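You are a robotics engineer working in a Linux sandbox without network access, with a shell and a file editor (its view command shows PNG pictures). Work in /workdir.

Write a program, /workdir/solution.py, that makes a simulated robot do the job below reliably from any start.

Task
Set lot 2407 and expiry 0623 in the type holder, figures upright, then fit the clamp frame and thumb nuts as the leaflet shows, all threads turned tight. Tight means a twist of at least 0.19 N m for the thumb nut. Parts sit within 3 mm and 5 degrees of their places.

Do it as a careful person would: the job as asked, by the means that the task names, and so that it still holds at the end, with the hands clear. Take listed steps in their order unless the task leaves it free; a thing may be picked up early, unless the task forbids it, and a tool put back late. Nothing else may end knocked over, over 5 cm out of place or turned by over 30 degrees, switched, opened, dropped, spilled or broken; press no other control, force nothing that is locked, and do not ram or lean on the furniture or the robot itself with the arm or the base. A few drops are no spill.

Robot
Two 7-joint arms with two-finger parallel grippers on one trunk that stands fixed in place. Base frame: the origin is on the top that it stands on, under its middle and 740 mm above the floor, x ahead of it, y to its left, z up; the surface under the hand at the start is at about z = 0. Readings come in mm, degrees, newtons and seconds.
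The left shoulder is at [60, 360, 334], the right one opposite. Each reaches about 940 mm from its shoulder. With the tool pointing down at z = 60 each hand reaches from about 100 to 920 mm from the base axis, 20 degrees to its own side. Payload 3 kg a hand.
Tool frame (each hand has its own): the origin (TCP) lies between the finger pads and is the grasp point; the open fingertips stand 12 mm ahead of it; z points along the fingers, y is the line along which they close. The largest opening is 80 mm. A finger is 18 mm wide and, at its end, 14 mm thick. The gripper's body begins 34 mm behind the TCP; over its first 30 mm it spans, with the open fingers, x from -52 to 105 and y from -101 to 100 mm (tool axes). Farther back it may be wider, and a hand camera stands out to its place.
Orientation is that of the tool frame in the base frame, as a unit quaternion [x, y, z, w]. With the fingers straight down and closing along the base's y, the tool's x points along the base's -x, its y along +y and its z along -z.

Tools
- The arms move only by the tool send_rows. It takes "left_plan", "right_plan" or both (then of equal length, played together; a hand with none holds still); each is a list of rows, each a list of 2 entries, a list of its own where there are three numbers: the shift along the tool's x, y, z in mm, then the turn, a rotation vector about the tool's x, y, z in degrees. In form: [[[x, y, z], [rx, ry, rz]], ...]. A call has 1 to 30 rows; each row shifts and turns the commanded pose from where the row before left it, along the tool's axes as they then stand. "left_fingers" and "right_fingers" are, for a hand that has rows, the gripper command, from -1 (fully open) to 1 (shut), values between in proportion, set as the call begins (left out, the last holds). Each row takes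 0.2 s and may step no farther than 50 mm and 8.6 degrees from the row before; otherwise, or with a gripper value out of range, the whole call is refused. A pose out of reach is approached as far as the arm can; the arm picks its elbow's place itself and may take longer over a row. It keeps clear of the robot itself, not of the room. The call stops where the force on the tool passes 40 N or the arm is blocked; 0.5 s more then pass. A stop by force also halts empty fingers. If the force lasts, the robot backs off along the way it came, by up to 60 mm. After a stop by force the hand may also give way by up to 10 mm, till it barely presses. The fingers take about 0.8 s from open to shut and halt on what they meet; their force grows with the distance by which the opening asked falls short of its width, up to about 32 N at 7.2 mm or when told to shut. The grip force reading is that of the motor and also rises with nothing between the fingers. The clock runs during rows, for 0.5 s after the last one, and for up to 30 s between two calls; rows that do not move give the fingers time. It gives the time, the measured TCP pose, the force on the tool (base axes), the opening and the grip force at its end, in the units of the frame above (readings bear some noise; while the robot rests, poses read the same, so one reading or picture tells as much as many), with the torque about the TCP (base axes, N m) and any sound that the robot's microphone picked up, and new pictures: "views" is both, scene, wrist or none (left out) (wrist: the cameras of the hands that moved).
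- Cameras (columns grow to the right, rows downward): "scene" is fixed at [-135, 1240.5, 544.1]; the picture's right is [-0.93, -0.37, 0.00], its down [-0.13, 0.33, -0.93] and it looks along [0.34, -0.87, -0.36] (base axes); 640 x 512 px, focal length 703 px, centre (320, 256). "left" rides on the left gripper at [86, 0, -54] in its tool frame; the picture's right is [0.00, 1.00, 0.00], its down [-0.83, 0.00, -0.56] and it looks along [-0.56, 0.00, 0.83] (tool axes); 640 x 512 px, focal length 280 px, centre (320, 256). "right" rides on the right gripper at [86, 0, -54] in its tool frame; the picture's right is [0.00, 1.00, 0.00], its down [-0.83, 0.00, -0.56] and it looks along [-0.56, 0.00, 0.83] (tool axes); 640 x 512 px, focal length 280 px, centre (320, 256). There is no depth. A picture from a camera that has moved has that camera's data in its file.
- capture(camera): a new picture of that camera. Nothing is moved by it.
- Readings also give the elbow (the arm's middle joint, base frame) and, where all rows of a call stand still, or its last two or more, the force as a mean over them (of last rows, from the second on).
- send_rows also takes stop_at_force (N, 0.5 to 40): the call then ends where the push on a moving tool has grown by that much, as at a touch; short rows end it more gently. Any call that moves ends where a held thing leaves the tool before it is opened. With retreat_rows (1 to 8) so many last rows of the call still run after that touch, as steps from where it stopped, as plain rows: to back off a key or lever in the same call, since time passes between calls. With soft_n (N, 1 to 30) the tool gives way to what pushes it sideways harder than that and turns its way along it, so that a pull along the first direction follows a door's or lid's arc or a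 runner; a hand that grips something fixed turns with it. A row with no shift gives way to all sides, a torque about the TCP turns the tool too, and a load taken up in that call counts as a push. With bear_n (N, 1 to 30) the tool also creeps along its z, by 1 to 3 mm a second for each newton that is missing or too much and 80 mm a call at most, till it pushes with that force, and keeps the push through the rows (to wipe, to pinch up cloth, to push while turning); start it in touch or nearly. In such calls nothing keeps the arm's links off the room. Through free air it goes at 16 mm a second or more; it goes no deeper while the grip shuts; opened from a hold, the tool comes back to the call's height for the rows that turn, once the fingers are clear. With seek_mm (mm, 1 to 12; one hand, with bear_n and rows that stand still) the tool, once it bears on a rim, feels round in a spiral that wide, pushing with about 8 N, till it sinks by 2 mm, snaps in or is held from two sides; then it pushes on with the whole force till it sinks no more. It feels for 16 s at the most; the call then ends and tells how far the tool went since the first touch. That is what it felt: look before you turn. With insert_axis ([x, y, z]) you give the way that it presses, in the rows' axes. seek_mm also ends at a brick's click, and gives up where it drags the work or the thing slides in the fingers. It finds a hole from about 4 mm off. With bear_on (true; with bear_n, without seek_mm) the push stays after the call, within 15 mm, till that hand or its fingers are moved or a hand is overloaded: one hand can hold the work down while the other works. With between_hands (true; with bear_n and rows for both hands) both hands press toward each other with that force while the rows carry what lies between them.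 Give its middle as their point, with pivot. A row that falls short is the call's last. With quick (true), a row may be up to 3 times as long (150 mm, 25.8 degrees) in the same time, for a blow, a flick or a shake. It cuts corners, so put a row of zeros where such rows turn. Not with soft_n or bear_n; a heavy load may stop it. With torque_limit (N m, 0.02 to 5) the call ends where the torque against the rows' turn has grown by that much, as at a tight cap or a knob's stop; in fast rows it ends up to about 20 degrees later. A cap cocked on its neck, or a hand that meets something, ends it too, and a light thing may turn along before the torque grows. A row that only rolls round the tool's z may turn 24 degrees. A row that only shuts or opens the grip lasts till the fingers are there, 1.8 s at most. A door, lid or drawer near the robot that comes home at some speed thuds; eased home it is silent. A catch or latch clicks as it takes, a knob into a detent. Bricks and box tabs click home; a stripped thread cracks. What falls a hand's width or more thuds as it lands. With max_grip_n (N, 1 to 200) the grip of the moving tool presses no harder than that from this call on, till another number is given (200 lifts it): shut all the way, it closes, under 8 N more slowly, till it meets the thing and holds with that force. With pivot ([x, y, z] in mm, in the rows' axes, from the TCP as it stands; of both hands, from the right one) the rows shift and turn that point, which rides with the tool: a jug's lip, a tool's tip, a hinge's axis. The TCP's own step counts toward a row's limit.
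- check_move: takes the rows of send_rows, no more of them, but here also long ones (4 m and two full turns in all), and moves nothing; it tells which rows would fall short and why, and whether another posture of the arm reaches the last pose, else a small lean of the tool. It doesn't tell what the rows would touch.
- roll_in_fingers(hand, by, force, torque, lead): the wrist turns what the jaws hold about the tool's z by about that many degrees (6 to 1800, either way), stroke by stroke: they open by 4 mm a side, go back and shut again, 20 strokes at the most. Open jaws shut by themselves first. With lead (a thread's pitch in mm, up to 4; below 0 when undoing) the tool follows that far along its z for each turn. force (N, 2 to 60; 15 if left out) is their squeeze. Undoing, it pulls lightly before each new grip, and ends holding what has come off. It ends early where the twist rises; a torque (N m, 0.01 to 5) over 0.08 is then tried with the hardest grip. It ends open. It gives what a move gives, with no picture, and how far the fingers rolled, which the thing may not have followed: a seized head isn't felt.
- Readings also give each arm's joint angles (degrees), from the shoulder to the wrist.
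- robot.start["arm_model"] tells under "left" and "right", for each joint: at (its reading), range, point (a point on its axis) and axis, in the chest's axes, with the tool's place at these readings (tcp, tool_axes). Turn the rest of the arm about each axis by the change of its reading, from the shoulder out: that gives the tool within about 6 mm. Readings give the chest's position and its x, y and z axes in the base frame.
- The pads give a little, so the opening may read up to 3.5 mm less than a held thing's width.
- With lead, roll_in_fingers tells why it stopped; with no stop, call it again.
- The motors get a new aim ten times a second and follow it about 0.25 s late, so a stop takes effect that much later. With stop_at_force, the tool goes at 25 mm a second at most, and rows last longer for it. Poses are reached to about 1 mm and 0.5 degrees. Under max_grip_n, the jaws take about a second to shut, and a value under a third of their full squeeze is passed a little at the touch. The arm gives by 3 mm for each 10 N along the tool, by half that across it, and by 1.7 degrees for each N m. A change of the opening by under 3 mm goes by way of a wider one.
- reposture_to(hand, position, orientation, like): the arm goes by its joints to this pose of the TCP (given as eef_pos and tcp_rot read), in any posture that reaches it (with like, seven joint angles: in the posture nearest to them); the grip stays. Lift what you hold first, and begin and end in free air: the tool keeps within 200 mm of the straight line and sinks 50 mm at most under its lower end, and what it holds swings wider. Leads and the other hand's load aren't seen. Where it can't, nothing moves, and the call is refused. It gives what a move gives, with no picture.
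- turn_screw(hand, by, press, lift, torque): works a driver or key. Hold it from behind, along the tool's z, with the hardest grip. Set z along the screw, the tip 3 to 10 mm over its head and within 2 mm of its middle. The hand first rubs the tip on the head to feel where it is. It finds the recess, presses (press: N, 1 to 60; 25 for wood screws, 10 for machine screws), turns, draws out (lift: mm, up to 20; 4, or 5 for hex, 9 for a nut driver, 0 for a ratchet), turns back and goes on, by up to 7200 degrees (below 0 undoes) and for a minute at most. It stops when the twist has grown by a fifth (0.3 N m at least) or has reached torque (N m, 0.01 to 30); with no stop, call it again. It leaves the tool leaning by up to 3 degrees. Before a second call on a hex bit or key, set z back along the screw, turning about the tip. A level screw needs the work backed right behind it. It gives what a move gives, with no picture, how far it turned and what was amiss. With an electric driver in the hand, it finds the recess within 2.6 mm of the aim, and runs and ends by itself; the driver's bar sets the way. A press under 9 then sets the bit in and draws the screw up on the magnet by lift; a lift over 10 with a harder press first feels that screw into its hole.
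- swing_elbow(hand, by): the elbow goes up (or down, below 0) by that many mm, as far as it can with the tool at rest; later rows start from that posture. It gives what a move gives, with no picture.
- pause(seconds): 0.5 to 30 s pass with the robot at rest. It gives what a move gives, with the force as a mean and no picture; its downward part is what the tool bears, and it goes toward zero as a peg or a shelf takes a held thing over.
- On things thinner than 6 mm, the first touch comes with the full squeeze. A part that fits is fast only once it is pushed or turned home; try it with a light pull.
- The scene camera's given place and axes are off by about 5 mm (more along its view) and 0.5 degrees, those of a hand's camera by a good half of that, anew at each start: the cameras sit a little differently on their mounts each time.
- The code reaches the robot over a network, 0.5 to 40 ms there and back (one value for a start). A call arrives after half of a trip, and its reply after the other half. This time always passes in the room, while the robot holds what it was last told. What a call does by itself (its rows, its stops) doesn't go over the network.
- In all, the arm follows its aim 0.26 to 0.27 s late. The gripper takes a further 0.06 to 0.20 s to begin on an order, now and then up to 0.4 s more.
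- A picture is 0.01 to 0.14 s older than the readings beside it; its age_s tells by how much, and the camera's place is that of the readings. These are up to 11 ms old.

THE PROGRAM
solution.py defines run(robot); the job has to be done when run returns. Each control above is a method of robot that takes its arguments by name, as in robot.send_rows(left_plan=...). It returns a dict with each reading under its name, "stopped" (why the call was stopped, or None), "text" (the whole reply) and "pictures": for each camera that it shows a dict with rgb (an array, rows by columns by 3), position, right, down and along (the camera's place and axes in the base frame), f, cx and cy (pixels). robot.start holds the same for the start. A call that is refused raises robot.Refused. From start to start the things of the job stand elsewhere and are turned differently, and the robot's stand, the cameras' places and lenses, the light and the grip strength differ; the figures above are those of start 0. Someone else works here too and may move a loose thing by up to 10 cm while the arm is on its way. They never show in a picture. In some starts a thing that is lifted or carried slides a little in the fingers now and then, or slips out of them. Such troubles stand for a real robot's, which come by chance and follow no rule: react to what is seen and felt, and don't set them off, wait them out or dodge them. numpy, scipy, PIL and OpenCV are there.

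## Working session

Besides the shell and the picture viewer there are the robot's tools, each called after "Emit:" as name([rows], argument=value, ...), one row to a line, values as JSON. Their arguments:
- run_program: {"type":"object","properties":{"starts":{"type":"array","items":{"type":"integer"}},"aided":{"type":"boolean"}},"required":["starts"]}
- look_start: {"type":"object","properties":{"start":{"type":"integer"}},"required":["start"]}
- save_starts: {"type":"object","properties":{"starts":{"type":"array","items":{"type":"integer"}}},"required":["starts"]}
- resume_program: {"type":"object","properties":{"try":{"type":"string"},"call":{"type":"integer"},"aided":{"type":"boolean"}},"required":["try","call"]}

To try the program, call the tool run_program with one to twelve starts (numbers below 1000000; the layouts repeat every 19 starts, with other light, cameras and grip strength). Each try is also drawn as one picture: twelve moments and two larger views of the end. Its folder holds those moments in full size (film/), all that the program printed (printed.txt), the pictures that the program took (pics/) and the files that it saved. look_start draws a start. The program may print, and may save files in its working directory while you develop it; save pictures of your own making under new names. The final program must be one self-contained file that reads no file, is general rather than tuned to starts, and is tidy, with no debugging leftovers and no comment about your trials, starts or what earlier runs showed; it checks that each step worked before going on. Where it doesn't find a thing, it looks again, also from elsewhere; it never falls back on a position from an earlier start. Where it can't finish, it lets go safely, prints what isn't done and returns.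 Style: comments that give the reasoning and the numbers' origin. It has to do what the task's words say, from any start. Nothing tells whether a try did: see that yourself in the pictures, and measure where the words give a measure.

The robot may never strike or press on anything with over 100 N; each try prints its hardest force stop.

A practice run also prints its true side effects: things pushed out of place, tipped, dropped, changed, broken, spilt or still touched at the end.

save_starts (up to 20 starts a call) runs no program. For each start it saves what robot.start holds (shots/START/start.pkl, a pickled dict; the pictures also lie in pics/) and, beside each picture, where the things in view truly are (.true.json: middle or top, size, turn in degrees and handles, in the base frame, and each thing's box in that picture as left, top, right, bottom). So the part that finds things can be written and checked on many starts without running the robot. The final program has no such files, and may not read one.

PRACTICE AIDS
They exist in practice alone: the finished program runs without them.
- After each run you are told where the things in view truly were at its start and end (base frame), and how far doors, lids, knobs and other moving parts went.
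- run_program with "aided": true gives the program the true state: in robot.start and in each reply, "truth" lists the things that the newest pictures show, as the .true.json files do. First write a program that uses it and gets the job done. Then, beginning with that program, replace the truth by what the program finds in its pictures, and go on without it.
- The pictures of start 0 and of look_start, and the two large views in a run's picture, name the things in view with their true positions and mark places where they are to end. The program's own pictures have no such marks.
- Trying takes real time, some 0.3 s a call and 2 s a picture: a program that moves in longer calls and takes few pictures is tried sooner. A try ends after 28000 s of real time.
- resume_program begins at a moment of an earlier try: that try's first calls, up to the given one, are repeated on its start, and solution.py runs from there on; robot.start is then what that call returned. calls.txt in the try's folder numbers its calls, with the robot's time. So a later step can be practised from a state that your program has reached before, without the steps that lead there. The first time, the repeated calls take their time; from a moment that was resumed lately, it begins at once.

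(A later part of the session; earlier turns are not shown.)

```bash
cd /workdir && cat src/50_scene.py src/70_grips.py
```

```text
# ---------------------------------------------------------------------------
# What is where on the table.
# ---------------------------------------------------------------------------

NOTHING = Boxes.spanning((0, 1, 0, 1, -101, -100))
ON_ITS_LEVEL = vec(3, 3, 0.01, 0.01, 0.01, 5)  # leeway of a part that may only have slid


GOOD_FIT = {'type': 0.7, 'nut': 0.35, 'frame': 0.35}  # true fits score well above this


class Part:
    def __init__(self, kind, pose, figure=None):
        self.kind, self.pose, self.figure = kind, pose, figure
        self.placed = False  # in the holder, or a spare in its socket

    @property
    def middle(self):
        return self.pose(MIDDLES[self.kind])

    @property
    def upright(self):
        return self.pose.R[2, 2] > 0.97

    def boxes(self):
        return SHAPES[self.kind].at(self.pose)


def settled(kind, pose):
    """The pose, brought down or up to the level that the part is evidently resting on."""
    drops = LEVELS - SHAPES[kind].at(pose).corners()[:, 2].min()
    drop = drops[abs(drops).argmin()]
    return pose.shifted(drop * Z) if abs(drop) < 2.5 else pose


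class Scene:
    def __init__(self):
        # Until they are found, room is left for the leaflet along the back and low things anywhere.
        self.fixed = {'table': Boxes.spanning((-200, 900, -900, 900, -50, 0)),
                      'wall': Boxes.spanning((715, 800, -900, 900, 0, 900)),
                      'bases': ARM_BASES,
                      'leaflet': Boxes(LEAFLET.c, LEAFLET.R, LEAFLET.h * (1, 3, 1)).at(Pose((425, 0, 0))),
                      'unknown': Boxes.spanning((50, 600, -600, 600, 0, 50))}
        self.holder = self.board = None
        self.parts = []  # those that are not in a hand

    def room(self, without=None):
        return Boxes.join(list(self.fixed.values()) + [p.boxes() for p in self.parts if p is not without])

    def brass(self, without=None):
        return Boxes.join([NOTHING] + [p.boxes() for p in self.parts if p.kind == 'type' and p is not without])

    def solids(self, without=None):
        """What is known to be there, unlike the room that is merely left for the unknown."""
        return Boxes.join([boxes for name, boxes in self.fixed.items() if name != 'unknown']
                          + [p.boxes() for p in self.parts if p is not without])

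    def loose(self, kind=None):
        return [p for p in self.parts if kind in (None, p.kind) and not p.placed]

    def prepare(self, view):
        """The leaflet pictures the same parts, so it is masked out of every view."""
        view.disregard(Boxes.join([self.fixed['leaflet'], ARM_BASES]))
        return view

    def find_leaflet(self, views):
        score, pose = match_pattern(views, 'warm', 0, LEAFLET_PATTERN, np.arange(-20, 21, 2), 0.01)
        if score > 0.6:
            self.fixed['leaflet'] = LEAFLET.at(pose)
        return score > 0.6

    def find_holder(self, views):
        # View by view: before calibration the views disagree by more than a pocket's wall.
        score, pose = max((match_pattern([view], 'grey', BLOCK_TOP, HOLDER_PATTERN, np.arange(-18, 19, 3), 0.05)
                           for view in views), key=lambda found: found[0])
        if score > 0.7:
            self.holder = pose
        return score > 0.7

    def find_board(self, views):
        score, pose = match_pattern(views, 'grey', 13, BOARD_PATTERN, np.arange(-20, 21, 2), 0.05)
        if score > 0.5:
            self.board, self.fixed['board'] = pose, BOARD.at(pose)

    def find_frame(self, views):
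        for z in (14, 0, BLOCK_TOP):
            score, pose = match_pattern(views, 'blue', z + FRAME_THICKNESS, FRAME_PATTERN, np.arange(-90, 90, 4), 0.05)
            if score < 0.5:
                continue
            _, pose = self.refine('frame', views, pose.shifted(z * Z), ON_ITS_LEVEL, reaches=(6, 4, 2))
            quality, pose = self.refine('frame', views, pose, ON_ITS_LEVEL, reaches=(1,))
            if quality > 0.6:
                self.parts.append(Part('frame', pose))
                if z == 14:
                    self.fixed['rest'] = FRAME_REST.at(flat_pose(*pose.p[:2], 0, pose.yaw))
                return

    def refine(self, kind, views, pose, leeway, without=None, reaches=(3, 2, 1, 0.7)):
        """(quality, pose) of a part of this kind that is thought to be at this pose."""
        solids = self.solids(without).near(pose.p, 200)
        if kind == 'type':
            return refine_type(views, pose, leeway, solids, self.brass(without), reaches)
        if kind == 'nut':
            return refine_nut(views, pose, leeway)
        pose, _, quality = fit_edges(views, 'blue', outline_edges(FRAME, solids, NOTHING), pose, leeway, reaches, 0.03)
        return quality, pose

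    def confirm(self, part, views):
        """Corrects a part's pose from pictures. False if they don't show it there."""
        quality, pose = self.refine(part.kind, views, part.pose, ON_ITS_LEVEL, part)
        log('confirm', part.kind, part.figure, round(quality, 2), pose.p - part.pose.p, round(wrap(pose.yaw - part.pose.yaw), 1))
        if quality > GOOD_FIT[part.kind]:
            part.pose = pose
        return quality > GOOD_FIT[part.kind]

    def sits_at(self, part, goal, views):
        """Whether the pictures show a part down in its place. Sideways it is held there, but it could stand too high."""
        quality, pose = self.refine(part.kind, views, goal, vec(0.5, 0.5, 4, 1, 1, 0.5), part)
        rise = (part.boxes().corners() - SHAPES[part.kind].at(pose).corners())[:, 2]
        log('sits', part.kind, part.figure, round(quality, 2), pose.p - goal.p, rotvec(pose.R @ goal.R.T), abs(rise).max().round(1))
        return quality > GOOD_FIT[part.kind] and abs(rise).max() < 2.5

    def update(self, views):
        """Forgets the loose parts that are plainly gone from their places, and adds what is new."""
        for part in self.loose():
            corners = part.boxes().corners()
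            seeing = [view for view in views if view.shows(corners).mean() > 0.7
                      and not self.solids(part).blocks(view.camera.p, part.middle[None])[0]]
            if seeing and not self.confirm(part, seeing):
                self.parts.remove(part)
        if not any(part.kind == 'frame' for part in self.parts):
            self.find_frame(views)
        self.find_types(views)
        self.find_nuts(views)

    def find_spares(self, views):
        """The types in the board's sockets, where the board hides their feet."""
        for x, y in BOARD_SOCKETS if self.board else ():
            pose = self.board @ Pose((x, y, 8))
            head = pose((0, 0, 22))
            seeing = [view for view in views if view.shows(head)]
            if seeing and np.mean([view.sample('brass', view.project(head)) for view in seeing]) > 0.7:
                quality, pose = self.refine('type', seeing, pose, ON_ITS_LEVEL)
                if quality > 0.6:
                    self.parts.append(Part('type', pose))
                    self.read(self.parts[-1], seeing)
                    self.parts[-1].placed = self.parts[-1].figure not in set(CODE)

    def find_types(self, views):
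        """Adds a type for each patch of brass that no known one accounts for."""
        for view in reversed(views):
            dismissed = np.zeros(view.rgb.shape[:2], bool)
            while True:
                known = cv2.dilate(paint(view, self.brass()), np.ones((7, 7))) > 0
                fresh = (view.layer('brass') * view.layer('free') > 0) & ~known & ~dismissed
                depth = cv2.distanceTransform(fresh.astype(np.uint8), cv2.DIST_L2, 3)
                if depth.max() < 3.5:
                    break
                pixel = vec(*np.unravel_index(depth.argmax(), depth.shape)[::-1])
                if not self.add_type(views, view, pixel, depth.max()):
                    labels = ndimage.label(fresh)[0]
                    dismissed |= labels == labels[int(pixel[1]), int(pixel[0])]
                rows, columns = np.ogrid[:fresh.shape[0], :fresh.shape[1]]
                dismissed |= np.hypot(columns - pixel[0], rows - pixel[1]) <= depth.max()

    def add_type(self, views, view, pixel, radius):
        seeds = np.array([view.on_level(pixel, z) for z in (13, 7, 10, *range(15, 50, 3))])
        if not 3 < radius * norm(seeds[0] - view.camera.p) / view.f < 22:
            return False
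        seeds = seeds[self.solids().distance(seeds).min(1) < 14.5]
        seeing = [v for v in views if v is view or v.shows(seeds[0])]
        quality, pose = fit_type(seeing, seeds, self.solids(), self.brass())
        if quality < 0.7 and len(seeing) > 1:  # it may have been moved between the pictures
            seeing = [view]
            quality, pose = fit_type(seeing, seeds, self.solids(), self.brass())
        if quality < 0.65 or self.brass().distance(pose(TYPE_MIDDLE)).min() < 3:
            return False
        part = Part('type', self.refine('type', seeing, settled('type', pose), ON_ITS_LEVEL, reaches=(1,))[1])
        self.read(part, seeing)
        self.parts.append(part)
        return True

    @staticmethod
    def read(part, views):
        # True readings correlate by 0.87 or more and lead by 0.1 or more.
        figure, pose, likeness, lead = read_figure(views, part.pose)
        sure = likeness > 0.75 and lead > 0.04
        if sure:
            part.figure, part.pose = figure, pose
        return sure

    def find_nuts(self, views):
        for score, place in nut_places(views):
            if score > 0.3 and self.solids().distance(place - 6 * Z).min() > 5:
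                quality, pose = refine_nut(views, Pose(place - NUT_HEIGHT * Z), vec(2, 2, 0.01, 0.01, 0.01, 0.01))
                if quality > 0.3:
                    self.parts.append(Part('nut', pose))

    def crowding(self, part, spots):
        """How hard a part would be to get at in these places: for things round it, or the robot's own body."""
        low = self.room(part).above(1).distance(spots * (1, 1, 0) + 5 * Z).min(1)
        leaflet = self.fixed['leaflet'].distance(spots + 60 * Z).min(1)
        return (np.maximum(65 - low, 0) / 12 + np.maximum(150 - leaflet, 0) / 30
                + np.maximum(spots[:, 0] - 400, 0) / 60 + np.maximum(260 - spots[:, 0], 0) / 60)

    def free_spots(self, part, towards):
        """Clear places in the middle of the table, best first: roomy, and on a part's way somewhere."""
        spots = np.array(list(product(range(190, 481, 15), range(-420, 421, 15), (0.0,))))
        cost = self.crowding(part, spots) + (norm(spots - part.middle, axis=1) + norm(spots - towards, axis=1)) / 200
        cost[self.room(part).above(1).distance(spots + 5 * Z).min(1) < 32] = np.inf
        cost[self.fixed['leaflet'].distance(spots + 60 * Z).min(1) < 112] = np.inf
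        best = []
        while len(best) < 8 and np.isfinite(cost.min()):
            best.append((cost.min(), spots[cost.argmin()]))
            cost[norm(spots - best[-1][1], axis=1) < 50] = np.inf
        return best

    def on_block(self, part):
        x, y, z = self.holder.inverse()(part.middle)
        return abs(x) < BLOCK_HALF[0] + 5 and abs(y) < BLOCK_HALF[1] + 5 and z > POCKET_FLOOR + 5

    def pocket(self, slot):
        return self.holder @ Pose((0, POCKETS_Y[slot], POCKET_FLOOR))


# ---------------------------------------------------------------------------
# Ways to hold a part.
# ---------------------------------------------------------------------------

# Pairs of opposite faces: a pose midway between them with y across, their half sizes along that
# pose's x and z, their distance, and how far down its z the fingertips may go. The first pair is
# the one by which the part is fitted. Across a type's head the tips must stay off its shoulders.
FACES = {
    'type': [(flat_pose(0, 0, 19, 90), vec(7, 7), 16.0, -5.5), (flat_pose(0, 0, 15, 0), vec(8, 11), 14.0, -np.inf)],
    'nut': [(flat_pose(0, 0, 12.5, yaw), vec(3, 5.5), 26.0, -np.inf) for yaw in range(0, 180, 15)],
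    'frame': [(flat_pose(0, 0, 4, 90), vec(9, 4), 36.0, -np.inf)],
}
PAD = np.array([(x, 0, z) for x in np.arange(-8, 9, 2) for z in np.arange(-5, 12, 2)], float)  # 18 mm square
PAD_MIDDLE = PAD.mean(0)
TIP_CORNERS = np.array([(s * FINGER_HALF_WIDTH, 0, FINGERTIP) for s in (-1, 1)])
FLOOR_GAP = 1.5  # between the gripper and what a part rests on


class Grip:
    def __init__(self, tool, centre, width, cost, give=4.5):
        self.tool = tool  # the tool's pose in the part's frame
        self.centre = centre  # the point between the gripped faces, likewise
        self.width, self.cost = width, cost
        self.give = give  # how much less the opening may read; the pads give by up to 3.5 mm


def grips(kind, poses, fitting):
    """Grips that suit a part resting in each of these poses; for fitting, only those straight from above."""
    found = []
    floors = [SHAPES[kind].at(pose).corners()[:, 2].min() for pose in poses]
    offsets = np.array([(x, 0, z) for x in np.arange(-14, 14.1, 1) for z in np.arange(-14, 14.1, 0.5)])
    for face, half, width, lowest in FACES[kind][:1] if fitting and kind == 'type' else FACES[kind]:
        if any(abs(pose.R[2] @ face.R[:, 1]) > 0.14 for pose in poses):
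            continue  # the fingers have to close level
        corners = hand_boxes(width + 16).corners()
        for yaw, lean in product((0, 180), (0,) if fitting else range(-180, 180, 5)):
            R = down(yaw, lean)
            tools = [pose @ face @ Pose((0, 0, 0), R) for pose in poses]
            if any(tool.R[2, 2] > -0.45 for tool in tools):
                continue
            tcp = offsets - R @ PAD_MIDDLE
            clear = tcp[:, 2] + (TIP_CORNERS @ R[2]).min() >= lowest
            for pose, tool, floor in zip(poses, tools, floors):
                clear &= (pose @ face)(tcp)[:, 2] + (corners @ tool.R[2]).min() >= floor + FLOOR_GAP
            tcp = tcp[clear]
            touching = (abs((tcp[:, None] + PAD @ R.T)[..., ::2]) < half + 0.01).all(-1).sum(1) / half.prod()
            merit = np.minimum(touching, 1) - 0.03 * norm(offsets[clear], axis=1)
            if len(tcp) and touching[merit.argmax()] > 0.3:
                slant = max(angle_between(tool.R[:, 2], -Z) for tool in tools)
                found.append(Grip(face @ Pose(tcp[merit.argmax()], R), face.p, width, 2 * (1 - merit.max()) + slant / 40))
    return found


def loose_grips(kind, pose):
    """Holds that will do for dragging a part: also across its corners, and with the ends of the pads."""
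    found = []
    for grip, askew, back in product(grips(kind, [pose], False), range(-45, 46, 15) if kind == 'type' else (0,), (0, 5)):
        centre, tool = pose(grip.centre), pose @ grip.tool
        tool = flat_pose(*centre, askew) @ tool.shifted(-centre - back * unit(tool.R[:, 2] * (1, 1, 0)))
        extra = 0.2 * abs(askew)
        found.append(Grip(pose.inverse() @ tool, grip.centre, grip.width + extra, grip.cost + abs(askew) / 15 + back / 4, 7 + extra))
    return found


class Rest:
    """A way to put a part down: it is let go tipped by `tilt` about an axis, and rocks from there into `pose`."""

    def __init__(self, kind, pose, axis=0, tilt=0):
        self.pose, self.cost = pose, abs(tilt) / 15
        tipped, corners = Pose((0, 0, 0), rot(axis, tilt)) @ pose, SHAPES[kind].corners()
        edge = corners[tipped(corners)[:, 2].argmin()]
        self.let_go = tipped.shifted(pose(edge) * (1, 1, 0) - tipped(edge))


def rests(kind, R, tilts):
    pose = resting(SHAPES[kind], R, MIDDLES[kind])
    return [Rest(kind, pose)] + [Rest(kind, pose, axis, s * tilt) for axis, tilt in tilts for s in (-1, 1)]


# Near the table the hand can only swing through about 85 degrees, so parts are let go a little
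# short of upright. A type would topple beyond 28 degrees about x or 40 about y, a nut beyond 31.
UPRIGHT = {'type': rests('type', np.eye(3), ((0, 10), (0, 19), (1, 20), (1, 30))),
           'nut': rests('nut', np.eye(3), ((0, 10), (0, 20))),
           'frame': rests('frame', np.eye(3), ())}
# The halfway house for a part that is upside down.
ON_ITS_SIDE = {'type': rests('type', rot(0, 90), ((0, 25),)) + rests('type', rot(0, -90), ((0, 25),)),
               'nut': rests('nut', rot(0, 90), ((0, 16),)),
               'frame': []}
```

```bash
cd /workdir && cat src/60_rig.py
```

```text
# ---------------------------------------------------------------------------
# Moving the arms. One arm works at a time while the other is parked.
# ---------------------------------------------------------------------------

STILL = [[0, 0, 0], [0, 0, 0]]
TRAVEL_GAP = 18.0  # kept between a travelling hand or its load and the things on the table


class Trouble(Exception):
    """A step did not work; the caller looks again and tries anew."""


class Rig:
    def __init__(self, robot, room):
        self.robot, self.reading = robot, robot.start
        self.room = room  # returns the boxes of everything on the table
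        self.mounts = {hand: NOMINAL_MOUNT for hand in HANDS}
        # Rows add to the commanded pose, and the measured one scatters round that by 0.5 mm.
        # Correcting from the measured pose would double the scatter, so the commands are tallied.
        self.aims = {hand: self.pose(hand) for hand in HANDS}
        self.active = None
        self.load = None  # boxes of what the active hand holds, in its tool frame
        self.shunned = []  # (hand, tool pose) that the robot would not go to
        self.random = np.random.default_rng(0)

    # Readings

    def pose(self, hand):
        return Pose(self.reading[f'{hand}_eef_pos'], Rotation.from_quat(self.reading[f'{hand}_tcp_rot']).as_matrix())

    def joints(self, hand):
        return np.array(self.reading[f'{hand}_joint angles'], float)

    def opening(self, hand):
        return float(self.reading[f'{hand}_finger_gap'])

    def call(self, control, arm, **arguments):
        """Runs a control that moves one arm; returns why it was stopped, or None."""
        try:
            self.reading = getattr(self.robot, control)(**arguments)
        except self.robot.Refused as refusal:
            raise Trouble(f'{control} was refused: {refusal}') from None
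        self.aims[arm] = self.pose(arm)
        return self.reading['stopped']

    def expect(self, hand, aim):
        if norm(aim.p - self.pose(hand).p) < 3 and norm(rotvec(aim.R.T @ self.pose(hand).R)) < 2:
            self.aims[hand] = aim

    # Straight moves

    def send(self, hand, rows, opening=None, **options):
        if opening is not None:
            options[f'{hand}_fingers'] = float(np.clip(1 - 2 * opening / OPEN, -1, 1))
        aim = self.aims[hand]
        for shift, spin in rows:
            aim = aim @ Pose(shift, turn(spin))
        stopped = self.call('send_rows', hand, **{f'{hand}_plan': rows}, **options)
        if 'bear_n' in options:
            aim = Pose((*aim.p[:2], self.pose(hand).p[2]), aim.R)
        if not stopped and 'seek_mm' not in options:
            self.expect(hand, aim)
        return stopped

    @staticmethod
    def rows(start, goal, step, turn_step=6.0):
        """Equal rows that take the tool straight from start to goal."""
        shift, spin = goal.p - start.p, rotvec(start.R.T @ goal.R)
        n = max(1, int(np.ceil(max(norm(shift) / step, norm(spin) / turn_step))))
        return [[(shift @ start.R @ turn(spin * i / n) / n).tolist(), (spin / n).tolist()] for i in range(n)]

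    def line(self, hand, goal, step=20.0):
        """Moves straight to goal by `step` a row."""
        rows = self.rows(self.aims[hand], goal, step)
        for i in range(0, len(rows), 30):
            stopped = self.send(hand, rows[i:i + 30])
            if stopped:
                raise Trouble(stopped)
        if norm(self.pose(hand).p - goal.p) > 4:
            raise self.shun(hand, goal)

    def feel(self, hand, goal, last, force):
        """Goes straight to goal, the last millimetres slowly and only till the push grows by `force`.

        A stop takes effect 0.25 s late: at 1.25 mm a row that is 1.5 mm, or 5 N more.
        Returns whether it met something.
        """
        way = self.aims[hand].p - goal.p
        if norm(way) > last + 2:
            self.line(hand, goal.shifted(last * unit(way)), 8)
        rows = self.rows(self.aims[hand], goal, 1.25)
        return any(self.send(hand, rows[i:i + 30], stop_at_force=force) for i in range(0, len(rows), 30))

    def check_way(self, hand, goals):
        """Asks the robot whether it can follow straight lines through these poses."""
        poses = [self.pose(hand)] + goals
        rows = [self.rows(a, b, 4000, 360)[0] for a, b in zip(poses, poses[1:])]
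        if 'fall short' in self.robot.check_move(**{f'{hand}_plan': rows})['text']:
            raise self.shun(hand, goals[-1])

    def shun(self, hand, pose):
        """Keeps later plans away from a pose. Returns the trouble to raise."""
        self.shunned.append((hand, pose))
        log('SHUN', hand, pose.p, round(pose.yaw), pose.R[:, 2], self.joints(hand).round())
        return Trouble(f'the {hand} arm does not get there')

    def set_fingers(self, hand, opening, **options):
        # Still rows give the fingers their 0.8 s for the full stroke and up to 0.4 s to begin.
        rows = 3 + int(abs(opening - self.opening(hand)) / 20)
        return self.send(hand, [STILL] * rows, opening, **options)

    def photograph(self, hand):
        """A picture with the arm at rest, so that it belongs to the pose read beside it."""
        self.send(hand, [STILL] * 2, views='wrist')
        return View(self.reading['pictures'][hand], hand, self.pose(hand), self.opening(hand), self.mounts)

    # Choosing postures

    def outline(self, opening):
        """The gripper with whatever it holds."""
        return Boxes.join([hand_boxes(opening)] + ([self.load] if self.load else []))

    def posture_for(self, hand, poses, near=None):
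        """(cost, joints) of the best posture at the first pose that leads on through the others."""
        for (arm, bad), pose in product(self.shunned, poses):
            if arm == hand and norm(pose.p - bad.p) < 3.5 and norm(rotvec(bad.R.T @ pose.R)) < 8:
                return None
        room, onward, q = self.room(), None, None
        for pose in reversed(poses):
            later, q = q, postures(hand, pose)
            if not len(q):
                return None
            q = q[np.argsort(strain(q))[:90]]
            gap = self_gap(hand, q, PARKED)
            cost = strain(q) + 3 * (np.maximum(SELF_GAP_EASY - gap, 0) / (SELF_GAP_EASY - SELF_GAP)) ** 2
            if onward is not None:
                change = abs(q[:, None] - later).max(-1)
                cost = cost + np.where(change < 35, onward + (change / 25) ** 2, np.inf).min(1)
            keep = (gap > SELF_GAP) & (link_gap(hand, q, room) > 3) & np.isfinite(cost)
            if not keep.any():
                return None
            q, onward = q[keep], cost[keep]
        cost = onward / len(poses)
        if near is not None:
            cost = cost + abs(q - near) @ vec(1, 1, 1, 1, 1, 1, 0.4) / 500
        return cost.min(), q[cost.argmin()]

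    def effort(self, hand, poses):
        """Like posture_for, but counting the way there from where the arms are now."""
        found = self.posture_for(hand, poses, self.joints(hand) if hand == self.active else PARKED)
        return found and (found[0] + 0.4 * (hand != self.active), found[1])

    # Travelling by the joints

    def sweep_is_clear(self, hand, room, q0, q1, to_anywhere=False):
        """Whether the joints can go straight from q0 to q1. A tight spot is put up with if it is where
        the sweep begins, or where it has to end."""
        t = np.linspace(0, 1, 3 + int(abs(q1 - q0).max() / 4))[:, None]
        q = q0 + t * (q1 - q0)
        p, R, _ = forward(hand, q)
        along = unit(p[-1] - p[0])
        nearest = p[0] + np.clip((p - p[0]) @ along, 0, norm(p[-1] - p[0]))[:, None] * along
        # reposture_to takes a way of its own once the tool strays 200 mm or sinks 50 mm.
        if norm(p - nearest, axis=1).max() > 160 or p[:, 2].min() < min(p[0, 2], p[-1, 2]) - 35:
            return False
        for gaps, wanted in ((self.outline(self.opening(hand)).gap(p, R, room), TRAVEL_GAP),
                             (link_gap(hand, q, room), TRAVEL_GAP),
                             (self_gap(hand, q, self.joints(other_hand(hand))), 40.0)):
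            if gaps.min() < min(wanted, gaps[0] - 1, np.inf if to_anywhere else gaps[-1] - 1):
                return False
        return True

    def open_air(self, hand, q0, q1, spread):
        """A random posture, roughly between two others, with the hand well over the table."""
        share, pull = self.random.random((2, 60, 1))
        q = q0 + share * (q1 - q0)
        q[:, :6] += pull * (RAISED[:6] - q[:, :6])
        q = np.clip(q + self.random.normal(0, spread, q.shape), JOINT_LOW + 10, JOINT_HIGH - 10)
        p = forward(hand, q)[0]
        return q[(abs(p - (330, 0, 380)) < (200, 600, 260)).all(1).argmax()]

    def route(self, hand, start, goal):
        """Postures that lead from start to goal. Trees of clear sweeps grow from both ends till they meet."""
        clear = partial(self.sweep_is_clear, hand, self.room())
        trees = [[start]], [[goal]]  # a tree is a list of ways from its root
        way = [start, goal] if clear(start, goal) else None
        for attempt in range(600):
            if way:
                break
            mine, theirs = trees[attempt % 2], trees[1 - attempt % 2]
            target = self.open_air(hand, start, goal, min(3 + attempt / 4, 45))
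            stem = min(mine, key=lambda known: norm(known[-1] - target))
            steps = (stem[-1] + share * (target - stem[-1]) for share in (1, 0.4, 0.12))
            q = next((q for q in steps if clear(stem[-1], q, to_anywhere=True)), None)
            if q is not None:
                mine.append(stem + [q])
                for other in sorted(theirs, key=lambda known: norm(known[-1] - q))[:3]:
                    if not way and clear(q, other[-1]):
                        way = (mine[-1] + other[::-1])[::(1, -1)[attempt % 2]]
        if not way:
            raise self.shun(hand, Pose(*forward(hand, goal)[:2]))
        stops = [0]
        while stops[-1] < len(way) - 1:  # leave out what isn't needed
            stops.append(next(i for i in range(len(way) - 1, 0, -1) if i == stops[-1] + 1 or clear(way[stops[-1]], way[i])))
        return [way[i] for i in stops[1:]]

    def travel(self, hand, goal, parking=False):
        """Takes an arm to a posture, after parking the other arm."""
        if self.active not in (None, hand):
            self.travel(self.active, PARKED, parking=True)
        self.active = hand
        for q in self.route(hand, self.joints(hand), goal):
            self.hop(hand, q)
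        if parking:
            self.active = None

    def hop(self, hand, q, splits=3):
        """One sweep of the joints. A refused sweep is halved, till a straight line is much the same."""
        p, R, _ = forward(hand, q)
        try:
            stopped = self.call('reposture_to', hand, hand=hand, position=p.tolist(),
                                orientation=Rotation.from_matrix(R).as_quat().tolist(), like=q.tolist())
            self.expect(hand, Pose(p, R))
        except Trouble:
            here = self.pose(hand)
            if norm(p - here.p) > 90 or norm(rotvec(here.R.T @ R)) > 45:
                if not splits:
                    raise self.shun(hand, Pose(p, R)) from None
                self.hop(hand, (self.joints(hand) + q) / 2, splits - 1)
                return self.hop(hand, q, splits - 1)
            self.check_way(hand, [Pose(p, R)])
            return self.line(hand, Pose(p, R), 30)
        if stopped:
            raise Trouble(stopped)

    def withdraw(self):
        """From the start poses, which may be just over the leaflet: up and back, then park."""
        for hand in HANDS:
            start = self.pose(hand)
            self.line(hand, Pose((start.p[0] - 40, start.p[1], max(start.p[2], 340) + 60), start.R), 40)
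        for hand in HANDS:
            self.travel(hand, PARKED, parking=True)

    def rise(self, hand, height):
        """Straight up, till all of the gripper and its load is at that height."""
        lowest = self.outline(self.opening(hand)).at(self.aims[hand]).corners()[:, 2].min()
        if lowest < height - 1:
            self.line(hand, self.aims[hand].shifted((height - lowest) * Z), 12)

    # Looking

    def look(self, target, distance, wish, hands=HANDS, opening=OPEN):
        """Photographs a point from the reachable camera pose that best suits wish(yaw, lean, sight).

        wish gives a cost, or None to rule the pose out. Returns None where there is no such pose.
        """
        room, options = self.room(), []
        for yaw, lean in product(range(-180, 180, 15), (-20, -10, 0, 10, 20, 34, 45)):
            camera = Pose((0, 0, 0), down(yaw, lean)) @ NOMINAL_MOUNT
            sight = camera.R[:, 2]
            cost = wish(yaw, lean, sight)
            if cost is not None:
                options.append((cost, Pose(target - distance * sight - camera.p, down(yaw, lean))))
        options.sort(key=lambda option: option[0])
        gaps = hand_boxes(opening).gap(np.array([o.p for _, o in options]), np.array([o.R for _, o in options]), room)
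        found = []
        for (cost, pose), gap in zip(options, gaps):
            if len(found) >= 8 or found and cost > min(f[0] for f in found):
                break
            if gap > TRAVEL_GAP:
                efforts = [(self.effort(hand, [pose]), hand) for hand in hands]
                found += [(cost + e[0], hand, e[1]) for e, hand in efforts if e]
        for _, hand, q in sorted(found, key=lambda f: f[0])[:4]:
            try:
                self.travel(hand, q)
                if abs(self.opening(hand) - opening) > 3:
                    self.set_fingers(hand, opening)
                return self.photograph(hand)
            except Trouble:
                continue
        return None


def facing(yaw_wanted, lean_wanted):
    """A wish for Rig.look: this way of holding the hand, or the nearest that can be had."""
    return lambda yaw, lean, sight: abs(wrap(yaw - yaw_wanted)) / 25 + abs(lean - lean_wanted) / 12
```

```bash
cd /workdir && cat src/80_job.py
```

```text
# ---------------------------------------------------------------------------
# Looking round, and taking parts up and putting them down.
# ---------------------------------------------------------------------------

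STAND_OFF = 55.0  # from here the camera sees a part whole, ahead of the fingertips
CARRY_HEIGHT = STUD_TOP + TRAVEL_GAP + 6  # of a carried part's underside

# Places to photograph, as (x, y, lean of the hand); the right hand takes their mirror images.
OVERVIEW = ((480, 380, 15), (480, 110, 15), (225, 70, 34), (260, 330, 34))
OUTSKIRTS = ((540, 500, 20), (330, 540, 34), (150, 540, 34), (110, 140, 25), (380, 130, 34))


def backed(pose, by):
    return pose @ Pose((0, 0, -by))


def rolled(pose, degrees):
    return pose @ Pose((0, 0, 0), rot(2, degrees))


class Worker:
    def __init__(self, robot):
        self.scene = Scene()
        self.rig = Rig(robot, self.scene.room)
        self.held = None  # the part in the fingers
        self.grip = None  # how it was taken
        self.inside = None  # its pose in the tool frame
        self.scene_of_work = None  # where to look first after a trouble
        self.searches = 0

    @property
    def hand(self):
        return self.rig.active

    # Finding things

    def look(self, target, distance, wish, hands=HANDS):
        view = self.rig.look(target, distance, wish, hands)
        return [view] if view else []

    def photograph(self):
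        return self.scene.prepare(self.rig.photograph(self.hand))

    def overview(self):
        """Pictures of the whole table, each time from other places. At 285 mm a pixel is a millimetre."""
        places, shift = (OVERVIEW, OUTSKIRTS)[self.searches % 2], (0, 45, -45)[self.searches // 2 % 3]
        self.searches += 1
        views = []
        for hand in sorted(HANDS, key=lambda hand: hand != self.hand):
            for x, y, lean in places:
                views += self.look(vec(x, SIDE[hand] * y + shift, 0), 285, facing(shift, lean), (hand,))
        return views

    def search(self):
        self.scene.update([self.scene.prepare(view) for view in self.overview()])

    def review(self, place):
        """Looks at a place from two sides, from far enough to take in 150 mm round it."""
        views = self.look(place, 230, lambda yaw, lean, sight: abs(lean - 25) / 12)
        for first in views[:1]:
            views += self.look(place, 200, lambda yaw, lean, sight: abs(angle_between(sight, first.camera.R[:, 2]) - 35) / 8 + abs(lean - 10) / 20)
        self.scene.update([self.scene.prepare(view) for view in views])

    # Planning

    @staticmethod
    def room_for(tool, grip, room, openings):
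        """(opening, cost) of the widest of these openings with which the hand can come in to a pose."""
        way = [backed(tool, d) for d in (0, 10, 25, 40, STAND_OFF)]
        for cost, extra in enumerate(openings):
            gaps = hand_boxes(grip.width + extra).gap(np.array([w.p for w in way]), np.array([w.R for w in way]), room)
            if gaps.min() > FLOOR_GAP - 0.6:
                return grip.width + extra, 0.7 * cost
        return None

    def pick_options(self, part, candidates, pose=None):
        """(cost, hand, grip, opening, joints at the stand-off) for the grips that can be taken, best first."""
        room, options = self.scene.room(part), []
        for grip in sorted(candidates, key=lambda grip: grip.cost):
            if len(options) >= 12 and grip.cost > min(o[0] for o in options):
                break
            tool = (pose or part.pose) @ grip.tool
            fits = self.room_for(tool, grip, room, (16, 10, 6))
            for hand in HANDS if fits else ():
                effort = self.rig.effort(hand, [backed(tool, STAND_OFF), tool])
                if effort:
                    options.append((grip.cost + fits[1] + effort[0], hand, grip, fits[0], effort[1]))
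        return sorted(options, key=lambda option: option[0])

    def plan_fitting(self, part, goals, stroke):
        """The best way to pick a part up and, with the same grip, fit it in one of the goal poses and roll it."""
        best, costs = None, {}
        if part.upright:
            for cost, hand, grip, opening, q in self.pick_options(part, grips(part.kind, [part.pose, goals[0]], True)):
                for goal in goals:
                    tool = goal @ grip.tool
                    key = hand, round(tool.yaw / 5)
                    if key not in costs:
                        costs[key] = self.rig.posture_for(hand, [backed(tool, 45)] + [rolled(tool, a) for a in range(0, stroke + 1, 24)])
                    if costs[key] and (best is None or cost + costs[key][0] < best[0]):
                        best = (cost + costs[key][0], hand, grip, opening, q, goal)
        return best

    def plan_moving(self, part, towards):
        """The best way to pick a part up and put it down upright on a free spot.

        Failing that, it is laid where it can be stood up from: on its side, or just as it lies now.
        """
        as_it_lies = Rest(part.kind, resting(SHAPES[part.kind], part.pose.R, MIDDLES[part.kind]))
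        for choice in (UPRIGHT[part.kind], ON_ITS_SIDE[part.kind] + [as_it_lies]):
            plans = []
            for rest in choice:
                next_grips = None if choice is UPRIGHT[part.kind] else self.righting_grips(part.kind, rest.pose)
                options = self.pick_options(part, grips(part.kind, [part.pose, rest.let_go], False))
                for cost, hand, grip, opening, q in options[:6]:
                    if not plans or rest.cost + cost < min(plan[0] for plan in plans):
                        place = self.plan_putting(part, hand, grip, rest, towards, next_grips)
                        if place:
                            plans.append((rest.cost + cost + place[0], hand, grip, opening, q, place[1], rest))
            if plans:
                return min(plans, key=lambda plan: plan[0])
        return None

    @staticmethod
    def righting_grips(kind, pose):
        found = [grip for rest in UPRIGHT[kind] for grip in grips(kind, [pose, rest.let_go], False)]
        return sorted(found, key=lambda grip: grip.cost)[:4]

    def plan_putting(self, part, hand, grip, rest, towards, next_grips):
        """(cost, pose) of the best free spot and heading at which this hand can put a part down.

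        With next_grips, only where one of these can be taken afterwards.
        """
        room, best, spots = self.scene.room(part), None, self.scene.free_spots(part, towards)
        standing = room.above(1)
        for spot_cost, spot in spots:
            cost = spot_cost - spots[0][0]
            if best and cost >= best[0]:
                break
            for place in (flat_pose(*spot, yaw) for yaw in range(0, 360, 30)):
                goal = place @ rest.let_go
                tool = goal @ grip.tool
                found = (SHAPES[part.kind].gap(goal.p[None], goal.R[None], standing)[0] > 10
                         and self.room_for(tool, grip, room, (16,))
                         and self.rig.posture_for(hand, [backed(tool, STAND_OFF), tool]))
                if found and (not best or cost + found[0] < best[0]):
                    if next_grips is None or self.pick_options(part, next_grips, place @ rest.pose):
                        best = (cost + found[0], place)
        return best

    def plan_dragging(self, part):
        """The best way to take some hold of a part and slide it into the open."""
        standing, plans = self.scene.room(part).above(part.boxes().corners()[:, 2].min() + 1), []
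        for cost, hand, grip, opening, q in self.pick_options(part, loose_grips(part.kind, part.pose))[:8]:
            tool = part.pose @ grip.tool
            for angle, length in product(range(0, 360, 20), (40, 70)):
                way = np.linspace(0, length, 8)[:, None] * rot(2, angle)[:, 0]
                gaps = [boxes.gap(pose.p + way, np.tile(pose.R, (len(way), 1, 1)), standing)
                        for boxes, pose in ((SHAPES[part.kind], part.pose), (hand_boxes(opening), tool))]
                if all(g.min() >= min(g[0] - 0.3, 4) for g in gaps):
                    end = tool.shifted(way[-1])
                    found = self.rig.posture_for(hand, [backed(tool, STAND_OFF), tool, end, backed(end, STAND_OFF)])
                    crowding = self.scene.crowding(part, (part.middle + way[-1])[None])[0]
                    if found and crowding < self.scene.crowding(part, part.middle[None])[0] - 0.3:
                        plans.append((cost + found[0] + 2 * crowding, hand, grip, opening, found[1], way[-1]))
        return min(plans, key=lambda plan: plan[0], default=None)

    # Handling

    def take(self, part, hand, grip, opening, q):
        rig, scene = self.rig, self.scene
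        self.scene_of_work = part.middle
        rig.travel(hand, q)
        rig.set_fingers(hand, opening)
        view, figure, planned = self.photograph(), part.figure, part.pose
        if not scene.confirm(part, [view]):
            scene.parts.remove(part)
            raise Trouble(f'the {part.kind} is not where it was')
        if part.kind == 'type' and scene.read(part, [view]):
            reversed_ = part.pose.R[:, 0] @ planned.R[:, 0] < 0
            if figure is not None and (part.figure != figure or reversed_ and figure != '0'):
                raise Trouble('the figure reads differently from close by')
            if reversed_:
                part.pose, part.figure = part.pose @ HALF_TURN, figure
        tool = part.pose @ grip.tool
        rig.check_way(hand, [tool])
        if rig.feel(hand, tool, 18, 6) and norm(rig.pose(hand).p - tool.p) > 3:
            scene.parts.remove(part)
            raise Trouble('the fingers met something on their way in')
        rig.send(hand, [STILL] * 6, 0)
        log('gripped', rig.opening(hand), rig.reading[f'{hand}_grasp_force'], tool.inverse()(rig.pose(hand).p))
        scene.parts.remove(part)
        self.grip = grip
        if not self.grip_is_true():
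            rig.set_fingers(hand, opening)
            raise Trouble(f'the fingers did not close on the {part.kind} as they should')
        # The pads square the part up and centre it between them; along them it stays where it was.
        inside = grip.tool.inverse()
        error = (rig.pose(hand).inverse() @ part.pose)(grip.centre) - inside(grip.centre)
        self.hold(part, inside.shifted(error * (1, 0, 1)))

    def pick(self, part, *how):
        self.take(part, *how)
        self.rig.rise(self.hand, CARRY_HEIGHT)
        self.check_grip()

    def hold(self, part, inside):
        self.held, self.inside = part, inside
        self.rig.load = SHAPES[part.kind].at(inside)

    def grip_is_true(self):
        return -self.grip.give < self.rig.opening(self.hand) - self.grip.width < 1.5

    def check_grip(self):
        if not self.grip_is_true():
            raise Trouble(f'the {self.held.kind} has slipped')

    def carry(self, goal, aside=0, stroke=0):
        """Takes the held part to over a goal pose, in a posture that lets the hand go down and roll there."""
        rig, tool = self.rig, goal @ self.inside.inverse()
        lowest = rig.outline(rig.opening(self.hand)).at(tool).corners()[:, 2].min()
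        way = [tool.shifted(aside + (CARRY_HEIGHT - lowest) * Z)] + [rolled(tool, a) for a in range(0, stroke + 1, 24)]
        found = rig.posture_for(self.hand, way, rig.joints(self.hand))
        if not found:
            raise Trouble('the place is out of reach')
        rig.travel(self.hand, found[1])
        rig.check_way(self.hand, way[1:])

    def inspect(self):
        """Looks how far the held part has slid along the pads. False if it can't be made out."""
        view = self.photograph()
        leeway = np.concatenate([abs(view.tool.R) @ vec(3, 0.3, 3), vec(0.1, 0.1, 0.1)])
        fits = [self.scene.refine(self.held.kind, [view], view.tool @ self.inside, leeway, reaches=reaches)
                for reaches in ((3, 2, 1, 0.7), (8, 5, 3, 2, 1, 0.7))]
        quality, pose = fits[int(fits[1][0] > fits[0][0] + 0.04)]
        seen = view.tool.inverse() @ pose
        log('in hand', vec(*[f[0] for f in fits]), seen(self.grip.centre) - self.inside(self.grip.centre), self.rig.opening(self.hand))
        if quality > GOOD_FIT[self.held.kind]:
            self.hold(self.held, seen)
        return quality > GOOD_FIT[self.held.kind]

    def height_over(self, goal):
        """How far the held part is above its goal pose."""
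        offset = goal.inverse()((self.rig.pose(self.hand) @ self.inside).p)
        log('   offset', offset)
        return offset[2]

    def release(self, pose):
        """Lets the held part go, taking it to be at this pose, and backs off."""
        rig, part = self.rig, self.held
        rig.set_fingers(self.hand, max(self.grip.width, rig.opening(self.hand)) + 10)
        self.held = rig.load = None
        part.pose = pose
        self.scene.parts.append(part)
        self.scene_of_work = part.middle
        rig.line(self.hand, backed(rig.aims[self.hand], STAND_OFF), 10)

    def put_down(self, goal, comes_to_rest):
        rig, part = self.rig, self.held
        self.carry(goal)
        unsure = 0 if self.inspect() else 15
        tool = goal @ self.inside.inverse()
        rig.line(self.hand, tool.shifted(35 * Z), 12)
        rig.feel(self.hand, tool.shifted(-4 * Z), 12 + unsure, 3)
        self.height_over(goal)
        self.release(comes_to_rest)
        view = self.photograph()
        if not self.scene.confirm(part, [view]):
            raise Trouble(f'the {part.kind} is not as it was put down')
        if part.kind == 'type':
            self.scene.read(part, [view])

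    def move(self, part, towards):
        plan = self.plan_moving(part, towards)
        log('move plan', part.kind, part.figure, part.middle, part.pose.R[:, 2], plan and (round(plan[0], 1), plan[1], plan[2].width, plan[5].p, [round(angle_between((p @ plan[2].tool).R[:, 2], -Z)) for p in (part.pose, plan[5] @ plan[6].let_go)], round(angle_between(plan[6].let_go.R[:, 2], Z))))
        if plan:
            self.pick(part, *plan[1:5])
            place, rest = plan[5:]
            self.put_down(place @ rest.let_go, place @ rest.pose)
        return bool(plan)

    def drag(self, part):
        plan = self.plan_dragging(part)
        log('drag plan', part.kind, part.figure, part.middle, plan and (round(plan[0], 1), plan[1], plan[2].width, plan[5], round(angle_between((part.pose @ plan[2].tool).R[:, 2], -Z))))
        if plan:
            self.take(part, *plan[1:5])
            part.pose = part.pose.shifted(plan[5])
            self.rig.line(self.hand, self.rig.aims[self.hand].shifted(plan[5] + Z), 5)
            self.release(part.pose)
            self.rig.rise(self.hand, CARRY_HEIGHT)
            self.review(part.middle)
        return bool(plan)

    def bring_out(self, parts, towards):
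        """Gets one of these parts upright and into the open, or a step nearer to that."""
        def distance(other):
            return min(norm(other.middle - part.middle) for part in parts)

        neighbours = [other for other in self.scene.loose() if other not in parts and other.kind != 'frame' and distance(other) < 120]
        for group in (parts, sorted(neighbours, key=distance)):
            if any(self.move(part, towards) for part in group) or any(self.drag(part) for part in group):
                return
        self.rig.shunned.clear()
        self.scene_of_work = parts[0].middle
        raise Trouble(f'there is no way to take hold of the {parts[0].kind}')

    def get_clear(self):
        """Leaves the working hand empty and up in the air."""
        rig = self.rig
        if self.hand is None:
            return
        if self.held and rig.opening(self.hand) < 4:
            self.held = rig.load = None
            self.scene_of_work = rig.pose(self.hand).p * (1, 1, 0)
        rig.rise(self.hand, CARRY_HEIGHT)
        if self.held:
            self.put_down(self.held.pose, self.held.pose)

    def recover(self):
        """After a trouble: gets clear and looks what has become of things. Further troubles may come of it."""
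        for _ in range(3):
            try:
                self.get_clear()
                if self.scene_of_work is not None:
                    self.review(self.scene_of_work)
                return
            except Trouble as trouble:
                log('TROUBLE in recovery:', trouble)
                continue
```

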